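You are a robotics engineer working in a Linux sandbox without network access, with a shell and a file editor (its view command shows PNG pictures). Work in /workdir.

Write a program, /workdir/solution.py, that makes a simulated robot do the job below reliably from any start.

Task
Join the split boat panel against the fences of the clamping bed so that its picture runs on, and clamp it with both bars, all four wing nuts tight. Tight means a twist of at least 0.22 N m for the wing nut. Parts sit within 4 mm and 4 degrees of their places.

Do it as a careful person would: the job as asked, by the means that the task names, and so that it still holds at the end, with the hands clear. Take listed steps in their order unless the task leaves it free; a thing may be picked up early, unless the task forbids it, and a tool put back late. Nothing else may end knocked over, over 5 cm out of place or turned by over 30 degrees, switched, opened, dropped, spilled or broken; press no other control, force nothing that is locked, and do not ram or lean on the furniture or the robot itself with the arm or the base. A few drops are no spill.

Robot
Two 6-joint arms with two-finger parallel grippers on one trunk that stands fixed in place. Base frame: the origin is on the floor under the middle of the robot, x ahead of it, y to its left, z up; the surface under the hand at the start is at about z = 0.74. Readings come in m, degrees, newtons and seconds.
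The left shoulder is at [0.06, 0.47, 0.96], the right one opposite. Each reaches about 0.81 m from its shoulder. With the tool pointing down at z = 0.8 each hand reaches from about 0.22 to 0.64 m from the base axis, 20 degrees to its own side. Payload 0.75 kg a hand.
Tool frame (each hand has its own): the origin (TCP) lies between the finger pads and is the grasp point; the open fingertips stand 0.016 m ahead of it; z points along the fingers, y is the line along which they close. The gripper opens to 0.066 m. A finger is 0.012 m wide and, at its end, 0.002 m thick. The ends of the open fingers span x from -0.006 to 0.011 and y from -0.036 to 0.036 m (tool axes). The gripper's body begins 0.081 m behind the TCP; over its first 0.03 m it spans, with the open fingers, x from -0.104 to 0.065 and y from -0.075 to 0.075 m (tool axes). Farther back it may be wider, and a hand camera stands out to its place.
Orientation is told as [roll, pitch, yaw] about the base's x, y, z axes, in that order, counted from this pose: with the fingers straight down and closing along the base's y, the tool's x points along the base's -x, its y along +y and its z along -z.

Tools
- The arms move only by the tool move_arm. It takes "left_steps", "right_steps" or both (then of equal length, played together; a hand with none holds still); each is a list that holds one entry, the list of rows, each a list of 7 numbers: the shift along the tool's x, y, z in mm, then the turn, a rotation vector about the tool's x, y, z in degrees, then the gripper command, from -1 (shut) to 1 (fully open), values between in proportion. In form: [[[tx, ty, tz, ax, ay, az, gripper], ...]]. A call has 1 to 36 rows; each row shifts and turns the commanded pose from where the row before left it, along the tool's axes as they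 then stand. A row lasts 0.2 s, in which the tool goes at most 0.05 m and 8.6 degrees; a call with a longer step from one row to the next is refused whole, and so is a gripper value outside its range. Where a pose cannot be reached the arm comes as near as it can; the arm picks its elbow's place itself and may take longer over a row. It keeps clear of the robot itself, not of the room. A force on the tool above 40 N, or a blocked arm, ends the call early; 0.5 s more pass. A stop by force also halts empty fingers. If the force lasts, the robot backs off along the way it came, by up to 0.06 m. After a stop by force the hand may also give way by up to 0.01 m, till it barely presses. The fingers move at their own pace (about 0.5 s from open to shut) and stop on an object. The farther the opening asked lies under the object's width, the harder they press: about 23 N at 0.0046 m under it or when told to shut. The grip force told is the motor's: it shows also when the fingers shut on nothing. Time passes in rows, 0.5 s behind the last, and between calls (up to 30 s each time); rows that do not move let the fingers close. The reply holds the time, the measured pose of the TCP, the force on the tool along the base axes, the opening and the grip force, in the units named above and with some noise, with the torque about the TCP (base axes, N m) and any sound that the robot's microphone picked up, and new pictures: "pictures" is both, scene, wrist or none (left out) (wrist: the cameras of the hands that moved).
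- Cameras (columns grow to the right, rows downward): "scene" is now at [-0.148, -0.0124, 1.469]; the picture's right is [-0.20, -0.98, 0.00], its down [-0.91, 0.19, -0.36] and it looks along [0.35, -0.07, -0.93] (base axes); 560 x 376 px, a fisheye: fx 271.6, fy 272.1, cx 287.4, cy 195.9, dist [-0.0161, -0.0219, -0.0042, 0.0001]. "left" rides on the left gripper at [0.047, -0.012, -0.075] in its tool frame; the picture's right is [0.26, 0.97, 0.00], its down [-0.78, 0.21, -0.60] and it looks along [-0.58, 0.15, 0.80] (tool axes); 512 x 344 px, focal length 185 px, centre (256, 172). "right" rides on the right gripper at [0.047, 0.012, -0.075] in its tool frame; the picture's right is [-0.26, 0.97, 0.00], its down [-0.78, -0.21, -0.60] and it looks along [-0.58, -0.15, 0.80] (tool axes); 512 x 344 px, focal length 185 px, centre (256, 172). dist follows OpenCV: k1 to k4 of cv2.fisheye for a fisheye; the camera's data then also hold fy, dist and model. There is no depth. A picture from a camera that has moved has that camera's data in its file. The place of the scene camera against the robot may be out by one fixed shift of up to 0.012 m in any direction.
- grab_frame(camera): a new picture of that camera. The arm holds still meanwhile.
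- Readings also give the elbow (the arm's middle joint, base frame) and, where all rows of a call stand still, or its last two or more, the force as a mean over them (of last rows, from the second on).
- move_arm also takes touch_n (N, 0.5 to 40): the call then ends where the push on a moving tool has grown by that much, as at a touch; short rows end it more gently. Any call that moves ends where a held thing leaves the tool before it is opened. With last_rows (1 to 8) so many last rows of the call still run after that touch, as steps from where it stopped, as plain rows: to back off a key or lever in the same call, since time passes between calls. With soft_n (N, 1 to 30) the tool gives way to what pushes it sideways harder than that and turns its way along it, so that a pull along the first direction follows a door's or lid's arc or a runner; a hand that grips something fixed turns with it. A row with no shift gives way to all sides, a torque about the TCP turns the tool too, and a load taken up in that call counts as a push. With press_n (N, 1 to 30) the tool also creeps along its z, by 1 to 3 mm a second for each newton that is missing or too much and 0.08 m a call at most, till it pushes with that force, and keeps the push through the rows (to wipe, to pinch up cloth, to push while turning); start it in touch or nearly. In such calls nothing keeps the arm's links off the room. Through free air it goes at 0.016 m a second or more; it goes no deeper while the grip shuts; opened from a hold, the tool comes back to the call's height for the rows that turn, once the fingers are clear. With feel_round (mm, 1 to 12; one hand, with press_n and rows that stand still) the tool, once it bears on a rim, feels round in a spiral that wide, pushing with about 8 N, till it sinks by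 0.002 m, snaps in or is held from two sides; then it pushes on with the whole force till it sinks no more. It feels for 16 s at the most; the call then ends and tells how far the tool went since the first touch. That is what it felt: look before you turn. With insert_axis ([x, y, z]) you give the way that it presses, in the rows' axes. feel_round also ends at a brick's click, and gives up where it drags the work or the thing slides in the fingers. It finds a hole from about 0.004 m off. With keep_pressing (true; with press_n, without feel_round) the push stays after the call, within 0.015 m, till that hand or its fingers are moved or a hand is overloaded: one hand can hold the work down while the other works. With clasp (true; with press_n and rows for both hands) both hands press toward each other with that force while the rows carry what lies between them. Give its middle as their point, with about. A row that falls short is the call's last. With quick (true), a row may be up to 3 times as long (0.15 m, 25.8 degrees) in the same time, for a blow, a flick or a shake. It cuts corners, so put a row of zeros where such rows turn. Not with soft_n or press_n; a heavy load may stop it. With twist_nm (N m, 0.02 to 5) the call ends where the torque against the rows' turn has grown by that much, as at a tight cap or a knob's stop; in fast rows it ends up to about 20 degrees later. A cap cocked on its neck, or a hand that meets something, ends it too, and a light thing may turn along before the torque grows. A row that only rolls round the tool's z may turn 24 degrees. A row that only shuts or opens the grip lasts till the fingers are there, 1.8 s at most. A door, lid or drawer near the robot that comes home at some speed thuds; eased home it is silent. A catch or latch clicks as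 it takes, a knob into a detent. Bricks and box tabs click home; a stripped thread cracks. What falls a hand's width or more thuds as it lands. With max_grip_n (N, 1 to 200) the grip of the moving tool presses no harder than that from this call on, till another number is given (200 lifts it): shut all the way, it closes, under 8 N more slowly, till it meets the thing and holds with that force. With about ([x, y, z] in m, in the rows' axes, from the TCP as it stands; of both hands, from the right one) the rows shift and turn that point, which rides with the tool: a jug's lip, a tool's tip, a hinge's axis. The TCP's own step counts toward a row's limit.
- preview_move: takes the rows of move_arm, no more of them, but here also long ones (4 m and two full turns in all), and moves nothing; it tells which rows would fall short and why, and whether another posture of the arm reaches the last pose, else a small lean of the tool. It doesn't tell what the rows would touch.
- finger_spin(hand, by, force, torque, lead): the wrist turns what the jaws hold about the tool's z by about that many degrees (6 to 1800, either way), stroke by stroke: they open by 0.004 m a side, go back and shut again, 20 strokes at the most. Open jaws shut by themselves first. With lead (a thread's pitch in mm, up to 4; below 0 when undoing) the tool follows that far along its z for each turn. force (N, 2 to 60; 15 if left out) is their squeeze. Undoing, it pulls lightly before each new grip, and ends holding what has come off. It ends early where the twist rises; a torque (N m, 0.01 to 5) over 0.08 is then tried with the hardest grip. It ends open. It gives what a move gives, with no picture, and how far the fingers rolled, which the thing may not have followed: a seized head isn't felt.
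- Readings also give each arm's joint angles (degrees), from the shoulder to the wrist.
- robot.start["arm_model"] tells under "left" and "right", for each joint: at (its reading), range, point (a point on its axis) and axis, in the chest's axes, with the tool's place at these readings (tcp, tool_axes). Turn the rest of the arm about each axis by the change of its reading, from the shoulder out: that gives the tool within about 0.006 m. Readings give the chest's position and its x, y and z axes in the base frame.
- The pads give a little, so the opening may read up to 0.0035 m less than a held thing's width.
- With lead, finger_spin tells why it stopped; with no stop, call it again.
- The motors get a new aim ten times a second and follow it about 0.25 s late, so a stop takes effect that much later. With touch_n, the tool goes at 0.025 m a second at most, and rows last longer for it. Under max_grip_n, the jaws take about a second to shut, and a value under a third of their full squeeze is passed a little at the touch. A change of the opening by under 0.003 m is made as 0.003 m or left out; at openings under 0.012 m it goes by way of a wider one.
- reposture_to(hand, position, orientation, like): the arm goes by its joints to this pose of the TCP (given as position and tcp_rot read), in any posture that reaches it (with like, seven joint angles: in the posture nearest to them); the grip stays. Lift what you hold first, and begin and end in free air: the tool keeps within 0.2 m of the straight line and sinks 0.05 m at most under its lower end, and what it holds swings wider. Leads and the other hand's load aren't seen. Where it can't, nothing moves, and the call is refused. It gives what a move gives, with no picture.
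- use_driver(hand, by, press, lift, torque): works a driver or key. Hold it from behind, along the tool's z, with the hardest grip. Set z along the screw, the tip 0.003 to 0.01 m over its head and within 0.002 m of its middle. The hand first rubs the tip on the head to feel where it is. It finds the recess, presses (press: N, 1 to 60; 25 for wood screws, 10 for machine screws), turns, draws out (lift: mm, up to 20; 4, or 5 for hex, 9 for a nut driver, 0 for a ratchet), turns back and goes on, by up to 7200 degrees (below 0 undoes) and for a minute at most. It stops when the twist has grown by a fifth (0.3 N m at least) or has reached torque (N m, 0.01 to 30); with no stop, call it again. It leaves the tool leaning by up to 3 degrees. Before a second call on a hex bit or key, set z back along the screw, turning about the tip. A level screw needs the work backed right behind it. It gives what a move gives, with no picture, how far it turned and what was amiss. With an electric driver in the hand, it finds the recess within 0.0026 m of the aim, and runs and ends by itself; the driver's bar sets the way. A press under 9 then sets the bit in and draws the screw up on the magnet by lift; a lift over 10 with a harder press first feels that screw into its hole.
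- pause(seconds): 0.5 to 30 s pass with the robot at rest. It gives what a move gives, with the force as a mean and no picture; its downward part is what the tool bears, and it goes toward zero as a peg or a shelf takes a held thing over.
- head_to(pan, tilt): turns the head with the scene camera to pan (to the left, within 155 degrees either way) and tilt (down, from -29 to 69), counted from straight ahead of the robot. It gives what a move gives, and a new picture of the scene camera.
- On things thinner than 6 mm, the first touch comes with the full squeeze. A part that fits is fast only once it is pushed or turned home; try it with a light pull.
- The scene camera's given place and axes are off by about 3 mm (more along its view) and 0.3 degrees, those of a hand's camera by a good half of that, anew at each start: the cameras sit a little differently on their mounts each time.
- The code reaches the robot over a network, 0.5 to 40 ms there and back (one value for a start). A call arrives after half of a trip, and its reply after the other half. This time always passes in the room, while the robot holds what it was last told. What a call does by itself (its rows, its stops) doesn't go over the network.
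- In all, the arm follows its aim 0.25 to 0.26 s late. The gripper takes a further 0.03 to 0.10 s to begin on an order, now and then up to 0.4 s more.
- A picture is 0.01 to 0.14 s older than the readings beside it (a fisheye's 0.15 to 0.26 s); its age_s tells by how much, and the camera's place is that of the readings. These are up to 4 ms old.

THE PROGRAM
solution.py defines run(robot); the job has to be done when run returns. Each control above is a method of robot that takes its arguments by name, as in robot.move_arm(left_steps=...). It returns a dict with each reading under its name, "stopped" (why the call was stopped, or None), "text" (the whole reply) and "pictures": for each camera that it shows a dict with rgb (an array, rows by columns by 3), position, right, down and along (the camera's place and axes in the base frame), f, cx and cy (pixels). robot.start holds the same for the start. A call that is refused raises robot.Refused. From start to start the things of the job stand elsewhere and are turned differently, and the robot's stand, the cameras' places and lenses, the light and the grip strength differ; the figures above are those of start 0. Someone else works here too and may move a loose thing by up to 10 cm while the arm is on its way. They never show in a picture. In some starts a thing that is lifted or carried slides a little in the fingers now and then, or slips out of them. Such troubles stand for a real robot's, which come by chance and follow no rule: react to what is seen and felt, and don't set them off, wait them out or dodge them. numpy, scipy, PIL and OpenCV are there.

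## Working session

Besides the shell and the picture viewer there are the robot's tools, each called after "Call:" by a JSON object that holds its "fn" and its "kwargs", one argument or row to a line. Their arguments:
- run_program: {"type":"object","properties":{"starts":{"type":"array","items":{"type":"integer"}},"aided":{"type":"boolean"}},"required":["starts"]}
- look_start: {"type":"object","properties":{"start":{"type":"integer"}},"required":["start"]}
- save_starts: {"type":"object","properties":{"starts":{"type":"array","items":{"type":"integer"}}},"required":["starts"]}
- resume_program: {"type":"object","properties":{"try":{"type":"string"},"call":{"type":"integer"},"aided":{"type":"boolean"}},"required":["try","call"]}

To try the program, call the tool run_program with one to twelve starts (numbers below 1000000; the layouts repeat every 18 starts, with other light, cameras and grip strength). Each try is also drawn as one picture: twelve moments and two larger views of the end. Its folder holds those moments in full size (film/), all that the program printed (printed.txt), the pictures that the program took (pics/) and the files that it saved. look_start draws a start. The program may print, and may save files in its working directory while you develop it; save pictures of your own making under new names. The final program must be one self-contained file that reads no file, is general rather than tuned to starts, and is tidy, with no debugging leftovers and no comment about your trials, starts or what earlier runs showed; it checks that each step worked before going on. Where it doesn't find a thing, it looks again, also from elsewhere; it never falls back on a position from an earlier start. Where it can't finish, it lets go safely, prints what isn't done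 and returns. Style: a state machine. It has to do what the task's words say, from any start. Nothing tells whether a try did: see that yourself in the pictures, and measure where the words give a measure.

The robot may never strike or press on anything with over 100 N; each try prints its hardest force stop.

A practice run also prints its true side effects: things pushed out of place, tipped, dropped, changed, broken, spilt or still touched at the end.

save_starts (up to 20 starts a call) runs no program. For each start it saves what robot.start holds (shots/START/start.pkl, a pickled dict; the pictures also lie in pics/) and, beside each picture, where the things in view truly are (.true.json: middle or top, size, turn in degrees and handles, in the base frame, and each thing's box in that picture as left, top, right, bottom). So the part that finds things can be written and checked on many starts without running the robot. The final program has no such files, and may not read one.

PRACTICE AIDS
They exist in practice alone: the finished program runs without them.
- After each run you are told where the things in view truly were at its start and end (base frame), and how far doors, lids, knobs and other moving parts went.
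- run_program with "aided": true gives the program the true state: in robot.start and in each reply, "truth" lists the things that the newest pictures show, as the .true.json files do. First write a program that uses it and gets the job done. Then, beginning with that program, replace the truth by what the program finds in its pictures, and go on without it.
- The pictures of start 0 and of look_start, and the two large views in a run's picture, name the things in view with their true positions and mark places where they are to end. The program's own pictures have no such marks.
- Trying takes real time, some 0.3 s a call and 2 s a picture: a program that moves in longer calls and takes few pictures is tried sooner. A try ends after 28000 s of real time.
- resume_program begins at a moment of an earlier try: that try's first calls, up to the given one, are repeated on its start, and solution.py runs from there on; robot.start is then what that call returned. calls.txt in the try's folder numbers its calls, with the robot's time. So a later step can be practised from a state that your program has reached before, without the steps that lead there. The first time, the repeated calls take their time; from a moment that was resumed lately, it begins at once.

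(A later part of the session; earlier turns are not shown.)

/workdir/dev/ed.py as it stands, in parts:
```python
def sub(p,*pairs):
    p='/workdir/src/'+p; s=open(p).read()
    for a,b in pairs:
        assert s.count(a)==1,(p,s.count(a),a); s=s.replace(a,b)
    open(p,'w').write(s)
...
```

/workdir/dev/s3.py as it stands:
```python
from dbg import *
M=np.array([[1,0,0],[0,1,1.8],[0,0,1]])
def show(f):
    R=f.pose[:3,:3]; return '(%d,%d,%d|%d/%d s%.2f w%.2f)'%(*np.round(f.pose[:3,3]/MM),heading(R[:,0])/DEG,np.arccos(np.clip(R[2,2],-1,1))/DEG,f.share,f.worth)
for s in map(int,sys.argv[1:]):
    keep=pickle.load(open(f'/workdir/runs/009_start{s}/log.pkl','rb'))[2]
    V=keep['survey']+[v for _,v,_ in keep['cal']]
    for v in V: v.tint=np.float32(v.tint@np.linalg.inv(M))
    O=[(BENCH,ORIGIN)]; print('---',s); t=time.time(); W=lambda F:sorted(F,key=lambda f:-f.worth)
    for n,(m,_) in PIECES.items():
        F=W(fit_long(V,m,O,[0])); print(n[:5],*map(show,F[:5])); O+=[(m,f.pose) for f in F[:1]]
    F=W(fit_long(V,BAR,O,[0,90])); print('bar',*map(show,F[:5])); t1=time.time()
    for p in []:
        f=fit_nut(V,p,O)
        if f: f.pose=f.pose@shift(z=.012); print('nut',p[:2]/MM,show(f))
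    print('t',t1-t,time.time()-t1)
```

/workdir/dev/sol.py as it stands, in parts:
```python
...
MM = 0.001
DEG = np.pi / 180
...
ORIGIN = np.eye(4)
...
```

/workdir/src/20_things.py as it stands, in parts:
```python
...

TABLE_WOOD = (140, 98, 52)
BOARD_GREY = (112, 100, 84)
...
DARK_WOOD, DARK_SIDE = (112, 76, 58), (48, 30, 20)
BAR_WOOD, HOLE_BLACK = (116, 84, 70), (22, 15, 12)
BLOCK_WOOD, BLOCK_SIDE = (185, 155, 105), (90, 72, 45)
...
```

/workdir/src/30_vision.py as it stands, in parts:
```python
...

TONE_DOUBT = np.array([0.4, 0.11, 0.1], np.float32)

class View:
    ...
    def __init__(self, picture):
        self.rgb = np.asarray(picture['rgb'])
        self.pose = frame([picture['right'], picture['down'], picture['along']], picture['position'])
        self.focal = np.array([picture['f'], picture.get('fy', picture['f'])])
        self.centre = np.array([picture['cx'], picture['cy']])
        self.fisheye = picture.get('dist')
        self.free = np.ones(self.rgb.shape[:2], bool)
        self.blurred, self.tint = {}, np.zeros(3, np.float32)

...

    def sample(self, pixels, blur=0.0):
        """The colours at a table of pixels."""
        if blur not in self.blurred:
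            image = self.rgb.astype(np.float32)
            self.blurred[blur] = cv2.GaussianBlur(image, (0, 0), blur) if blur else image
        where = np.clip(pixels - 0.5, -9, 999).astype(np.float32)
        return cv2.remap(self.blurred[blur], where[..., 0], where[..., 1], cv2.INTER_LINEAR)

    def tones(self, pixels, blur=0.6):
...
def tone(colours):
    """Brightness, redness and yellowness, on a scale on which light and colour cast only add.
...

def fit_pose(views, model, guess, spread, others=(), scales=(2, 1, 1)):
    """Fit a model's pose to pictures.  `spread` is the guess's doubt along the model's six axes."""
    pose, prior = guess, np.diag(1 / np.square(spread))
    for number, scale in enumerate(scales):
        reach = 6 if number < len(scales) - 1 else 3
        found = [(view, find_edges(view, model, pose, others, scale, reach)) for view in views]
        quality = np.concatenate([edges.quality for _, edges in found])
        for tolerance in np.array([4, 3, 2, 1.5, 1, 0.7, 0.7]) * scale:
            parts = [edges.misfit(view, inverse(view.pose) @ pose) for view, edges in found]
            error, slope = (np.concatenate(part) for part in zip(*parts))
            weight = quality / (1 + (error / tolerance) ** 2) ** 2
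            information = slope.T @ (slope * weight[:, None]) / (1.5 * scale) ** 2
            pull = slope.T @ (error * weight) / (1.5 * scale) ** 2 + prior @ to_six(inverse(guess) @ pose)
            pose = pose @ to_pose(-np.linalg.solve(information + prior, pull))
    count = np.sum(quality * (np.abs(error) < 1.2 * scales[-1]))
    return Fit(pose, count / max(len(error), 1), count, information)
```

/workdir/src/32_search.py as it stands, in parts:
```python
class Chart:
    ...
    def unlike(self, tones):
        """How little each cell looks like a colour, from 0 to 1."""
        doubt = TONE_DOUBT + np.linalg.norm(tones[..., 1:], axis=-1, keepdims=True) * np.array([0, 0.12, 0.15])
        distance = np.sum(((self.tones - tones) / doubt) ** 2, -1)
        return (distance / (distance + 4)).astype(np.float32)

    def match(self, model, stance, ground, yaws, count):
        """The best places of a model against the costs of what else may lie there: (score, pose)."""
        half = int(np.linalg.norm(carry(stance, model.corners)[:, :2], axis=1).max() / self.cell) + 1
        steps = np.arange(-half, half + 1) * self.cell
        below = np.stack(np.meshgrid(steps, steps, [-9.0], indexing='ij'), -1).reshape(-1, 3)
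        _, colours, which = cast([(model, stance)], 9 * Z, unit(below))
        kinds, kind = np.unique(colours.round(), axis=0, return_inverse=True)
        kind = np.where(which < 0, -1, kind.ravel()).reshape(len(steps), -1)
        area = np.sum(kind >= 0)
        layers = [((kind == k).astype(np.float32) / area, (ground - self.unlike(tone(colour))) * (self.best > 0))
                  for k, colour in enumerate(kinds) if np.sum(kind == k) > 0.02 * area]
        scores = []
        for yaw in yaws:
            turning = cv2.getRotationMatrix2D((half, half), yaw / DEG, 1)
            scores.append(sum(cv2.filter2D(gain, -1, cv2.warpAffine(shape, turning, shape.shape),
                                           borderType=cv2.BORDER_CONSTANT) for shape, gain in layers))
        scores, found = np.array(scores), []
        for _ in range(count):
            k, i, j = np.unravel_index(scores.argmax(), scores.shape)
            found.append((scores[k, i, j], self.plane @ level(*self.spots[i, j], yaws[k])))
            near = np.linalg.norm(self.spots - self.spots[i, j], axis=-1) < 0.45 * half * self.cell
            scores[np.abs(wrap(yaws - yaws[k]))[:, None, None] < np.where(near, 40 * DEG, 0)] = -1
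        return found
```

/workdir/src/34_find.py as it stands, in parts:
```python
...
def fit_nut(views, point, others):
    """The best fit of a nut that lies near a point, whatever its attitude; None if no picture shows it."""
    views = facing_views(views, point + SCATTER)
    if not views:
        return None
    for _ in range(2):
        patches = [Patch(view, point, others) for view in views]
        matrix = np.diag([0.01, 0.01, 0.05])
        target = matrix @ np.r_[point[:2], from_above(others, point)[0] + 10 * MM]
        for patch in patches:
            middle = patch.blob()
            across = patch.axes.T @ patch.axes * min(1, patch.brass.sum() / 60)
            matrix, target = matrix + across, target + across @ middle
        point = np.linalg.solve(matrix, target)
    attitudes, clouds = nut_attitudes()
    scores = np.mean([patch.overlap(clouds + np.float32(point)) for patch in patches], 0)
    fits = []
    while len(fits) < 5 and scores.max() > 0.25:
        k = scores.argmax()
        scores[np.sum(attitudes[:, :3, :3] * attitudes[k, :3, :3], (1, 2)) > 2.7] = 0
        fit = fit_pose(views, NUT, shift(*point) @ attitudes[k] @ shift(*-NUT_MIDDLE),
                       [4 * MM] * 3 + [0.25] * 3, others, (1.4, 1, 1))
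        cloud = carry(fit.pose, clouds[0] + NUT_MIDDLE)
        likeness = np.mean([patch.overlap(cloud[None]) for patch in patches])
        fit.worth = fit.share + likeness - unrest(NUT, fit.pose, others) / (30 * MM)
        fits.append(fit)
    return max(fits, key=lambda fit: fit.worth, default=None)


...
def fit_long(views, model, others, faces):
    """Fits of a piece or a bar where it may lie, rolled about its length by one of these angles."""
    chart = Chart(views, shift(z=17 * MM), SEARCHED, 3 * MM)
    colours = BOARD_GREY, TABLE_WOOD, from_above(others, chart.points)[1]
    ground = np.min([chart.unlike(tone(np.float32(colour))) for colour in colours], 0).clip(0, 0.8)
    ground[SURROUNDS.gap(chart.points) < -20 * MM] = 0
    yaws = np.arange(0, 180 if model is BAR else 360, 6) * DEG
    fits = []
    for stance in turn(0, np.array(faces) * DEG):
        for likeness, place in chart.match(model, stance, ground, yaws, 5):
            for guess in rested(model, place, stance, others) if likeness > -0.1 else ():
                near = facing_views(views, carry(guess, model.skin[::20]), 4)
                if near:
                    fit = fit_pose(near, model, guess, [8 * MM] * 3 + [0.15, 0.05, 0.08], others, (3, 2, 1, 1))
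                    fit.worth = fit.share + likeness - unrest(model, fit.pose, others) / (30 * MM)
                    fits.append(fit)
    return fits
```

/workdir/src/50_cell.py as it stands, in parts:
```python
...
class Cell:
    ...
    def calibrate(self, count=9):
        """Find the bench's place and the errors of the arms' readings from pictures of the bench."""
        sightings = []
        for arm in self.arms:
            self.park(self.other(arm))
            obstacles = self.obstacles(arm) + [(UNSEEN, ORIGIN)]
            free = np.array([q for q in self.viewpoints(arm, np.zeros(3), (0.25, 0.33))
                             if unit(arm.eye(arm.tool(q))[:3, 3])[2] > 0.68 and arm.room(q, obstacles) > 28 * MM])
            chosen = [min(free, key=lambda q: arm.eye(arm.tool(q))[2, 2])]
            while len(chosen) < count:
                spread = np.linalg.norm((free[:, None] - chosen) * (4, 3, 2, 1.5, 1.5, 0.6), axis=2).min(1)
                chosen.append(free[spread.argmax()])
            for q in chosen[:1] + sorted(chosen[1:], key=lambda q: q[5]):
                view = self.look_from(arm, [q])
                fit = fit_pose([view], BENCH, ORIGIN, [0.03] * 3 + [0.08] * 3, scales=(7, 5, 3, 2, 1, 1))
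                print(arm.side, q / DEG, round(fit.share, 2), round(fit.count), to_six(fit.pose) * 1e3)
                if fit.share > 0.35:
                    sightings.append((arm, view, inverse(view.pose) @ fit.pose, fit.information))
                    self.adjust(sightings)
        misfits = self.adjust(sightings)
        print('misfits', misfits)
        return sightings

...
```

```bash
cd /workdir/dev; python3 - <<'E'
from ed import *
import numpy as np
A=np.array([[1 / 3, 1.2, -1.66], [1 / 3, -1.2, 2.66], [1 / 3, 0, -1]])
for t in ((4.67,.23,-.22),(4.74,.33,-.04)): print(np.exp(np.array(t)@np.linalg.inv(A))-14)
sub('20_things.py',("TABLE_WOOD = (140, 98, 52)","TABLE_WOOD = (146, 107, 64)"),("BAR_WOOD, HOLE_BLACK = (116, 84, 70)","BAR_WOOD, HOLE_BLACK = (110, 89, 82)"))
sub('30_vision.py',("np.array([0.4, 0.11, 0.1], np.float32)","np.array([0.4, 0.09, 0.06], np.float32)"),
('''def fit_pose(views, model, guess, spread, others=(), scales=(2, 1, 1)):
    """Fit a model's pose to pictures.  `spread` is the guess's doubt along the model's six axes."""
    pose, prior = guess, np.diag(1 / np.square(spread))
''','''def belief(millimetres, degrees, pose=ORIGIN):
    """The information in a guess, from its doubt along and about the axes of a frame in which it has that pose."""
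    lever = np.cross(pose[:3, 3], pose[:3, :3].T).T
    motion = np.block([[pose[:3, :3], lever], [np.zeros((3, 3)), pose[:3, :3]]])
    weighted = motion / np.r_[np.ones(3) * millimetres * MM, np.ones(3) * degrees * DEG][:, None]
    return weighted.T @ weighted


def fit_pose(views, model, guess, prior, others=(), scales=(2, 1, 1)):
    """Fit a model's pose to pictures, from a guess and the belief in it."""
    pose = guess
'''),
('''        if blur not in self.blurred:
            image = self.rgb.astype(np.float32)
            self.blurred[blur] = cv2.GaussianBlur(image, (0, 0), blur) if blur else image
        where = np.clip(pixels - 0.5, -9, 999).astype(np.float32)
        return cv2.remap(self.blurred[blur], where[..., 0], where[..., 1], cv2.INTER_LINEAR)
''','''        where = np.clip(pixels - 0.5, -9, 999).astype(np.float32)
        return cv2.remap(self.blurred(blur), where[..., 0], where[..., 1], cv2.INTER_LINEAR)
'''),
("    def sample(self, pixels, blur=0.0):","""    @functools.lru_cache(maxsize=12)
    def blurred(self, blur):
        return cv2.GaussianBlur(self.rgb.astype(np.float32), (0, 0), blur)

    def sample(self, pixels, blur):"""),
("        self.blurred, self.tint = {}, np.zeros(3, np.float32)","        self.tint = np.zeros(3, np.float32)"))
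sub('32_search.py',("(ground - self.unlike(tone(colour))) * (self.best > 0))","np.where(self.best > 0, ground - self.unlike(tone(colour)), -0.4))"),
("gain, -1, cv2.warpAffine(shape, turning, shape.shape),\n                                           borderType=cv2.BORDER_CONSTANT) for shape, gain in layers))","gain, -1, cv2.warpAffine(shape, turning, shape.shape))\n                              for shape, gain in layers))"))
sub('34_find.py',("[4 * MM] * 3 + [0.25] * 3, others","belief(4, 14), others"),("[8 * MM] * 3 + [0.15, 0.05, 0.08], others","belief(8, (8, 3, 5)), others"),("likeness > -0.1 else","likeness > -0.05 else"))
sub('50_cell.py',("[0.03] * 3 + [0.08] * 3, scales","belief(30, 5), scales"))
E
sh build.sh; sed -i "s/for v in V: v.tint=/for v in V: del v.blurred; v.tint=/" s3.py; python3 s3.py 6 14 2 8 | cut -c1-150; python3 g1.py 2>&1 | cut -c1-150
```

```text
[111.27358179  89.42361628  79.75328148]
[143.93233261 105.96099721  65.09634502]
--- 6
sun p (4,-285,9|0/0 s0.58 w0.76) (6,295,9|-3/0 s0.31 w0.39) (-153,-602,-1|-103/0 s0.01 w0.06) (-138,-593,-5|84/2 s0.11 w0.04) (-200,-594,-3|-139/0 s0.
red s (-27,216,10|-8/0 s0.71 w1.02) (4,-204,11|5/1 s0.28 w0.31) (4,296,9|3/1 s0.31 w0.28) (-153,-599,-3|-104/1 s0.03 w-0.05) (-163,-594,-3|96/2 s0.05 
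white (3,-205,9|0/0 s0.74 w1.05) (-152,-601,-2|-97/0 s0.03 w0.05) (-114,-594,-2|42/0 s0.01 w0.04) (-105,-557,-3|0/0 s0.00 w0.01) (-152,-590,-5|90/1 s0
sprig (4,296,9|0/1 s0.74 w0.94) (-154,-597,-2|90/1 s0.04 w0.09) (-152,-603,1|-103/2 s0.04 w0.07) (-117,-557,-2|0/0 s0.01 w0.07) (-128,-599,-3|-41/0 s0
bar (-155,-160,10|89/2 s0.87 w1.16) (-190,204,6|103/12 s0.55 w0.83) (-194,202,10|103/3 s0.42 w0.74) (-153,-159,7|89/92 s0.54 w0.67) (-155,-100,11|89/0
t 13.06716775894165 1.6689300537109375e-06
--- 14
sun p (5,-284,12|0/0 s0.67 w0.92) (329,-599,-2|-74/1 s0.04 w0.09) (-232,-522,-3|-71/2 s0.06 w-0.04) (316,-592,-3|97/2 s0.10 w-0.04) (325,-596,-7|-114/
red s (14,190,10|-1/0 s0.72 w1.07) (6,-203,12|5/0 s0.29 w0.26) (310,-555,1|-76/2 s0.07 w0.05) (320,-586,2|104/2 s0.07 w0.02) (326,-558,-4|-119/0 s0.05
white (6,-204,13|0/0 s0.72 w0.95) (314,-589,-2|96/2 s0.10 w-0.01) (-202,-546,-3|123/2 s0.04 w-0.03) (-241,-523,-8|-77/1 s0.07 w-0.12) (-197,-498,-11|-
sprig (12,270,9|-176/0 s0.84 w0.92) (324,-593,1|105/0 s0.09 w0.14) (327,-599,-4|-73/0 s0.06 w0.08) (326,-599,-5|-112/1 s0.04 w-0.06) (325,-598,-9|67/3
bar (-184,-209,8|76/13 s0.65 w0.93) (-209,220,2|90/90 s0.43 w0.75) (-211,219,2|90/6 s0.43 w0.62) (-171,-150,12|76/12 s0.41 w0.53) (-183,-209,5|76/82 s
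t 10.891205072402954 1.430511474609375e-06
--- 2
sun p (102,-402,11|-82/0 s0.55 w0.79) (6,293,14|-3/3 s0.34 w0.43) (90,-467,4|86/5 s0.10 w0.06) (320,-600,-9|-90/0 s0.07 w-0.10) (325,-588,-6|81/2 s0.0
red s (5,211,10|0/0 s0.79 w1.10) (4,-207,12|-6/3 s0.41 w0.46) (5,295,10|0/2 s0.38 w0.40) (315,-584,-6|87/2 s0.09 w-0.09) (318,-599,-10|-89/1 s0.08 w-0
white (5,-205,10|0/0 s0.83 w1.19) (6,293,14|-2/3 s0.33 w0.33) (-46,-579,-2|-10/0 s0.02 w0.06) (-174,-546,-2|-11/0 s0.02 w0.04) (317,-583,-8|95/1 s0.08
sprig (6,295,11|0/1 s0.81 w1.03) (316,-515,-7|-89/1 s0.14 w0.00) (321,-513,-5|82/2 s0.09 w-0.01) (317,-587,-9|87/0 s0.11 w-0.03) (317,-600,-9|-90/0 s0
bar (-171,276,12|97/0 s0.81 w1.10) (-156,-160,11|90/2 s0.75 w1.02) (-174,277,6|97/89 s0.48 w0.71) (-153,-160,8|90/92 s0.57 w0.70) (-155,-219,11|90/2 s
t 11.3944571018219 1.9073486328125e-06
--- 8
sun p (6,293,12|-4/3 s0.41 w0.50) (-207,-524,2|116/2 s0.05 w0.02) (-170,-605,1|-118/1 s0.04 w0.02) (-208,-521,-4|-64/1 s0.05 w-0.06) (-182,-597,6|111/
red s (5,210,10|0/0 s0.76 w1.12) (5,-204,10|5/1 s0.33 w0.35) (299,-514,-3|-67/1 s0.08 w0.04) (304,-572,3|-73/1 s0.04 w-0.05) (-202,-542,4|122/0 s0.05 
white (5,-205,11|0/0 s0.73 w1.05) (-203,-512,-1|143/2 s0.03 w0.06) (-161,-582,-3|102/0 s0.04 w0.03) (-196,-548,-4|121/0 s0.04 w0.01) (-196,-497,-11|-3
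sprig (321,-474,0|-41/0 s0.10 w0.15) (327,-546,-2|-124/1 s0.06 w0.08) (-214,-527,3|118/0 s0.05 w0.01) (320,-479,-6|35/1 s0.05 w-0.05) (-195,-511,-12|-
bar (-177,-203,11|95/0 s0.82 w1.10) (-177,-203,11|95/0 s0.79 w1.06) (-169,135,10|99/3 s0.69 w0.95) (-182,-143,11|95/0 s0.62 w0.75) (-183,-143,12|95/1 
t 12.118954420089722 1.9073486328125e-06
0 [(0.2, array([-393.,  -51.]), 0), (0.18, array([-369.,  153.]), 0)] 0.3 [-0.06 -0.03  0.04] [-0.05  0.01  0.03]
Traceback (most recent call last):
  File "/workdir/dev/g1.py", line 16, in <module>
    ims.append(np.ascontiguousarray(v.sample(v.project(c.points)).astype(np.uint8)[::-1,::-1,::-1]))
                                    ~~~~~~~~^^^^^^^^^^^^^^^^^^^^^
TypeError: View.sample() missing 1 required positional argument: 'blur'
```

```bash
cd /workdir/dev; sed -i 's/v.sample(v.project(c.points))/v.sample(v.project(c.points),.5)/' g1.py; sed -i 's/^    if bed:/    if bed:\n        L=carry(inverse(T),c.points); mt=(abs(L[...,0]+.21)<.02)\&(abs(L[...,1])<.35)\&(c.best>0)/; s/        info=(/        info=(np.median(c.tones[mt],0)-tone(np.array(TABLE_WOOD,float)),/' g1.py; python3 g1.py 2>&1 | cut -c1-170
```

```text
0 [(0.2, array([-393.,  -51.]), 0), (0.18, array([-369.,  153.]), 0)] 0.3 [-0.02 -0.05  0.01] [-0.06 -0.03  0.04] [-0.05  0.01  0.03]
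1 [(0.22, array([-375.,   11.]), 0), (0.2, array([-405.,  509.]), 0)] 0.3 [ 0.01 -0.04 -0.02] [-0.   -0.02  0.01] [-0.02  0.01  0.01]
2 [(0.16, array([-411.,  -51.]), 0), (0.14, array([-375.,  147.]), 0)] 0.3 [ 0.02 -0.09  0.03] [-0.04 -0.05  0.05] [ 0.01 -0.03  0.07]
3 [(0.2, array([-473.,  547.]), 0), (0.15, array([-461.,   43.]), 3)] 0.3 [-0.39 -0.03 -0.09] [-0.18  0.   -0.08] [-0.14  0.03 -0.05]
4 [(0.15, array([-331.,   49.]), 0), (0.14, array([-349., -155.]), 0)] 0.3 [-0.29 -0.14  0.01] [-0.18 -0.05  0.03] [-0.11 -0.03  0.06]
5 [(0.16, array([-467.,  137.]), 0), (0.15, array([-437.,  -61.]), -3)] 0.3 [-0.01 -0.1   0.06] [ 0.02 -0.07  0.08] [ 0.06 -0.03  0.07]
6 [(0.15, array([ 421., -755.]), 0), (0.15, array([-11.,   7.]), 0)] 0.3 [ 0.07 -0.08 -0.  ] [ 0.06 -0.06  0.03] [ 0.12 -0.01  0.02]
7 [(0.16, array([-413.,    5.]), 0), (0.14, array([-473.,  197.]), 0)] 0.3 [-0.07 -0.08  0.03] [-0.02 -0.06  0.06] [ 0.   -0.04  0.07]
8 [(0.19, array([-473.,  517.]), 0), (0.18, array([-473.,  313.]), 0)] 0.2 [-0.34 -0.07  0.02] [-0.18 -0.03  0.02] [-0.13 -0.02  0.05]
9 [(0.23, array([-573.,  135.]), 9), (0.21, array([-495.,  -51.]), -6)] 0.3 [ 0.09 -0.02 -0.08] [ 0.02  0.   -0.06] [ 0.    0.03 -0.05]
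10 [(0.22, array([-431.,   31.]), 0), (0.22, array([-455.,  553.]), 0)] 0.3 [-0.14 -0.03 -0.08] [-0.03  0.01 -0.05] [ 0.01  0.05 -0.05]
11 [(0.23, array([-469.,   -7.]), -3), (0.2, array([-523.,  191.]), 3)] 0.3 [ 0.02 -0.06 -0.01] [ 0.03 -0.04  0.02] [0.04 0.01 0.01]
12 [(0.19, array([-381.,   45.]), 0), (0.18, array([-381., -159.]), 0)] 0.3 [-0.22 -0.05 -0.01] [-0.14 -0.02  0.01] [-0.11  0.    0.03]
13 [(0.14, array([421., 191.]), 3), (0.14, array([-11.,  -1.]), 0)] 0.3 [ 0.09 -0.08  0.  ] [ 0.08 -0.05  0.03] [ 0.09 -0.01  0.02]
14 [(0.19, array([-11.,  -5.]), 0), (0.12, array([  67., -527.]), 21)] 0.3 [-0.2  -0.13 -0.04] [-0.02 -0.1   0.02] [ 0.02 -0.07  0.03]
15 [(0.2, array([-9., -1.]), 0), (0.17, array([-375.,   83.]), 0)] 0.3 [-0.03 -0.09 -0.03] [-0.11 -0.06 -0.02] [-0.04 -0.04  0.  ]
16 [(0.21, array([-431.,   45.]), -3), (0.2, array([-467.,  597.]), 0)] 0.4 [-0.21 -0.06 -0.05] [-0.05 -0.03 -0.01] [ 0. -0. -0.]
17 [(0.25, array([-425.,   95.]), 0), (0.22, array([-455., -103.]), 0)] 0.3 [ 0.1  -0.05 -0.04] [ 0.11 -0.02  0.01] [ 0.14  0.02 -0.01]
```

View /workdir/v/a.png

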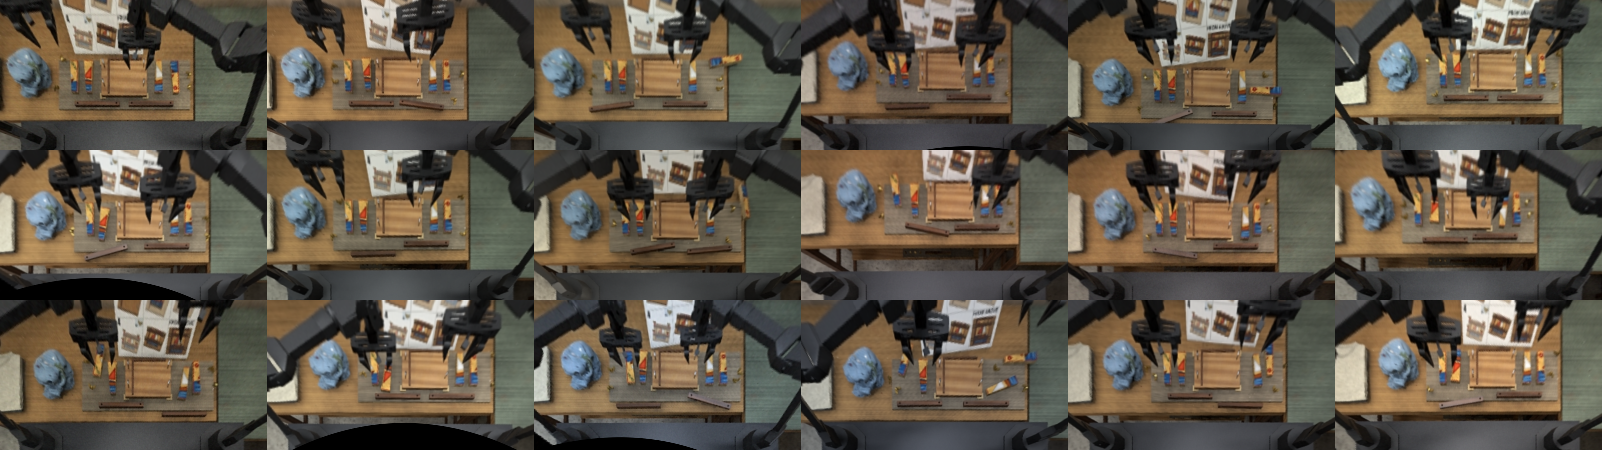

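```bash
cd /workdir; ls; wc -l src/*.py; cat src/00_head.py src/10_solids.py
```

```text
dev
layouts.txt
pics
runs
shots
solution.py
src
start0
v
  115 src/00_head.py
  124 src/10_solids.py
  141 src/20_things.py
  161 src/30_vision.py
   48 src/32_search.py
  156 src/34_find.py
  243 src/40_arm.py
  174 src/50_cell.py
 1162 total
"""Join the split boat panel on the clamping bed and clamp it with two bars and four wing nuts.

The program is a state machine (class Job).  Beneath it lie models of the things, a fit of those
models to camera pictures, and a layer that plans and plays moves of the two soft arms.
Poses are 4 x 4 matrices in the bed's frame, in metres; the drawings of the things are in mm.
"""
import functools
import itertools
from dataclasses import dataclass, field

import cv2
import numpy as np
from scipy.optimize import least_squares, linprog
from scipy.spatial.transform import Rotation

MM = 0.001
DEG = np.pi / 180
X, Y, Z = np.eye(3)
ORIGIN = np.eye(4)


# ------------------------------------------------------------------------------------ geometry

def shift(x=0.0, y=0.0, z=0.0):
    """The pose that shifts.  Like turn and level, it makes a table of poses from a table of numbers."""
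    pose = np.zeros(np.broadcast(x, y, z).shape + (4, 4)) + ORIGIN
    pose[..., 0, 3], pose[..., 1, 3], pose[..., 2, 3] = x, y, z
    return pose


def turn(axis, angle):
    """The pose that turns about the x, y or z axis (0, 1, 2)."""
    i, j = (axis + 1) % 3, (axis + 2) % 3
    pose = np.zeros(np.shape(angle) + (4, 4)) + ORIGIN
    pose[..., i, i] = pose[..., j, j] = np.cos(angle)
    pose[..., j, i] = np.sin(angle)
    pose[..., i, j] = -pose[..., j, i]
    return pose


def level(x, y, z, yaw):
    return shift(x, y, z) @ turn(2, yaw)


def to_pose(six):
    """The pose of a shift and a rotation vector."""
    pose = shift(*six[:3])
    pose[:3, :3] = cv2.Rodrigues(np.array(six[3:], float))[0]
    return pose


def to_six(pose):
    return np.r_[pose[:3, 3], Rotation.from_matrix(pose[:3, :3]).as_rotvec()]


def inverse(pose):
    back = np.eye(4)
    back[:3, :3] = pose[:3, :3].T
    back[:3, 3] = -pose[:3, :3].T @ pose[:3, 3]
    return back


def carry(pose, points):
    return np.asarray(points) @ pose[:3, :3].T + pose[:3, 3]


def frame(axes, origin):
    """The pose with the given (nearly orthogonal) axes and origin."""
    u, _, v = np.linalg.svd(np.array(axes, float).T)
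    pose = shift(*origin)
    pose[:3, :3] = u @ v
    return pose


def apart(a, b):
    """Distance and angle between two poses."""
    cosine = (np.sum(a[:3, :3] * b[:3, :3]) - 1) / 2
    return np.linalg.norm(a[:3, 3] - b[:3, 3]), np.arccos(np.clip(cosine, -1, 1))


def blend(a, b, part):
    return a @ to_pose(to_six(inverse(a) @ b) * part)


def unit(vectors):
    return vectors / (np.linalg.norm(vectors, axis=-1, keepdims=True) + 1e-12)


def wrap(angle, period=2 * np.pi):
    return (angle + period / 2) % period - period / 2


def heading(vector):
    return np.arctan2(vector[..., 1], vector[..., 0])


def lean_of(pose):
    """The angle between a pose's z axis and the vertical, up or down."""
    return np.arccos(np.minimum(np.abs(pose[..., 2, 2]), 1))


def every(*choices):
    """All combinations of the choices, one row of numbers for each list."""
    return np.array(list(itertools.product(*choices)), float).T


def box(x0, x1, y0, y1):
    return [(x0, y0), (x1, y0), (x1, y1), (x0, y1)]


def ring(x, y, radius, corners=16):
    angles = np.arange(corners) * 2 * np.pi / corners
    return np.c_[x + radius * np.cos(angles), y + radius * np.sin(angles)]


# -------------------------------------------------------------------------------------- solids

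PLAIN_CUES = np.array([[1, 0, 0], [0, 1, 1.8], [0, 0, 1]], np.float32)


def slab(outline, low, high, upper=None):
    """The corners of a body between two levels, from outlines in mm."""
    return [np.c_[shape, np.full(len(shape), z)] * MM
            for shape, z in ((outline, low), (outline if upper is None else upper, high))]


class Solid:
    """A convex body between two rings of corners.  `paint` may colour its two end faces."""

    def __init__(self, rings, top=(0, 0, 0), side=(0, 0, 0), smooth=False, paint=None):
        self.rings = lower, upper = np.array(rings)
        self.corners = np.r_[lower, upper]
        self.middle = self.corners.mean(0)
        self.radius = np.linalg.norm(self.corners - self.middle, axis=1).max()
        lower_next, upper_next = np.roll(self.rings, -1, 1)
        normals = np.r_[np.cross(upper_next - lower, upper - lower_next),
                        [np.cross(upper, upper_next).sum(0), np.cross(lower_next, lower).sum(0)]]
        self.normals = unit(normals) * np.sign(normals[-2] @ (upper[0] - self.middle))
        self.offsets = (self.corners @ self.normals.T).max(0)
        self.top, self.side, self.paint = np.array(top, float), np.array(side, float), paint
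        self.edges, count = [], len(lower)
        for i in range(count):
            j = (i + 1) % count
            self.edges += [(upper[i], upper[j], self.normals[[i, count]], False),
                           (lower[i], lower[j], self.normals[[i, count + 1]], False),
                           (lower[j], upper[j], self.normals[[i, j]], smooth)]

    def hit(self, origin, rays):
        """Distance along each ray (inf where it misses) and the face that it enters by."""
        slope = rays @ self.normals.T
        reach = (self.offsets - self.normals @ origin) / np.where(slope == 0, 1e-12, slope)
        entry = np.where(slope < 0, reach, 0)
        near = entry.max(1)
        met = (near > 0) & (near < np.where(slope < 0, np.inf, reach).min(1))
        return np.where(met, near, np.inf), entry.argmax(1)

    def gap(self, points):
        """A lower bound of each point's distance from the solid; negative inside."""
        return (points @ self.normals.T - self.offsets).max(-1)

    def skin(self, spacing):
        """Points spread over the surface."""
        def between(a, b):
            return np.linspace(a, b, 2 + int(np.linalg.norm(b - a, axis=-1).max() / spacing))

        lower, upper = self.rings
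        loops = [*between(lower, upper), *between(lower, lower.mean(0))[1:], *between(upper, upper.mean(0))[1:]]
        points = np.concatenate([between(a, b) for loop in loops for a, b in zip(loop, np.roll(loop, -1, 0))])
        points = np.r_[self.corners, points]
        return points[np.unique(np.round(points / (0.7 * spacing)), axis=0, return_index=True)[1]]


class Model:
    """A rigid thing: convex solids, and points along its edges and its painted lines.

    `cues` mixes the three tones into the channels in which the thing's edges are looked for.
    """

    def __init__(self, solids, lines=(), spacing=1.0, mesh=6.0, cues=None):
        self.solids, self.mesh, self.cues = solids, mesh, PLAIN_CUES if cues is None else cues
        edges = [edge for solid in solids for edge in solid.edges]
        for line, z, normal in lines:
            corners = np.c_[line, np.full(len(line), z)] * MM
            edges += [(a, b, np.array([normal, normal]), False) for a, b in zip(corners, corners[1:])]
        counts = [max(1, round(np.linalg.norm(b - a) / (spacing * MM))) for a, b, _, _ in edges]
        parts = np.concatenate([(np.arange(n) + 0.5) / n for n in counts])[:, None]
        start, end, self.faces, self.smooth = (np.repeat(np.array(c), counts, 0) for c in zip(*edges))
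        self.points = start + (end - start) * parts
        self.tangents = unit(end - start)
        self.steps = np.linalg.norm(end - start, axis=1) / np.repeat(counts, counts)
        self.ranks = np.arange(len(parts)) * 0.618034 % 1
        self.corners = np.concatenate([solid.corners for solid in solids])
        self.low, self.high = self.corners.min(0), self.corners.max(0)

    def skin(self):
        return np.concatenate([solid.skin(self.mesh * MM) for solid in self.solids])

    def gap(self, points):
        return np.min([solid.gap(points) for solid in self.solids], 0)


def clearance(points, placed, enough=30 * MM):
    """How near points come to a list of (model, pose); gaps over `enough` are not told apart."""
    least = enough
    for model, pose in placed:
        local = carry(inverse(pose), points)
        local = local[((local > model.low - least) & (local < model.high + least)).all(1)]
        if len(local):
            least = min(least, model.gap(local).min())
    return least


def cast(placed, origin, rays):
    """Follow unit rays into a list of (model, pose): distance, colour and which one each meets."""
    depth = np.full(len(rays), np.inf)
    colour = np.tile(np.array(TABLE_WOOD, float), (len(rays), 1))
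    which = np.full(len(rays), -1)
    for number, (model, pose) in enumerate(placed):
        start, local = carry(inverse(pose), origin), rays @ pose[:3, :3]
        for solid in model.solids:
            toward = solid.middle - start
            least = np.sum(toward ** 2) - solid.radius ** 2
            tried = np.flatnonzero(local @ toward > (np.sqrt(least) if least > 0 else -np.inf))
            if not len(tried):
                continue
            reach, face = solid.hit(start, local[tried])
            nearer = reach < depth[tried]
            met, reach, face = tried[nearer], reach[nearer], face[nearer]
            depth[met], which[met] = reach, number
            light = np.clip(solid.normals @ pose[2, :3], 0, 1)[face, None]
            colour[met] = solid.side + (solid.top - solid.side) * light
            ends = face >= len(solid.normals) - 2
            if solid.paint and ends.any():
                spots = (start + local[met[ends]] * reach[ends, None]) / MM
                colour[met[ends]] = solid.paint(spots, colour[met[ends]])
    return depth, colour, which
```

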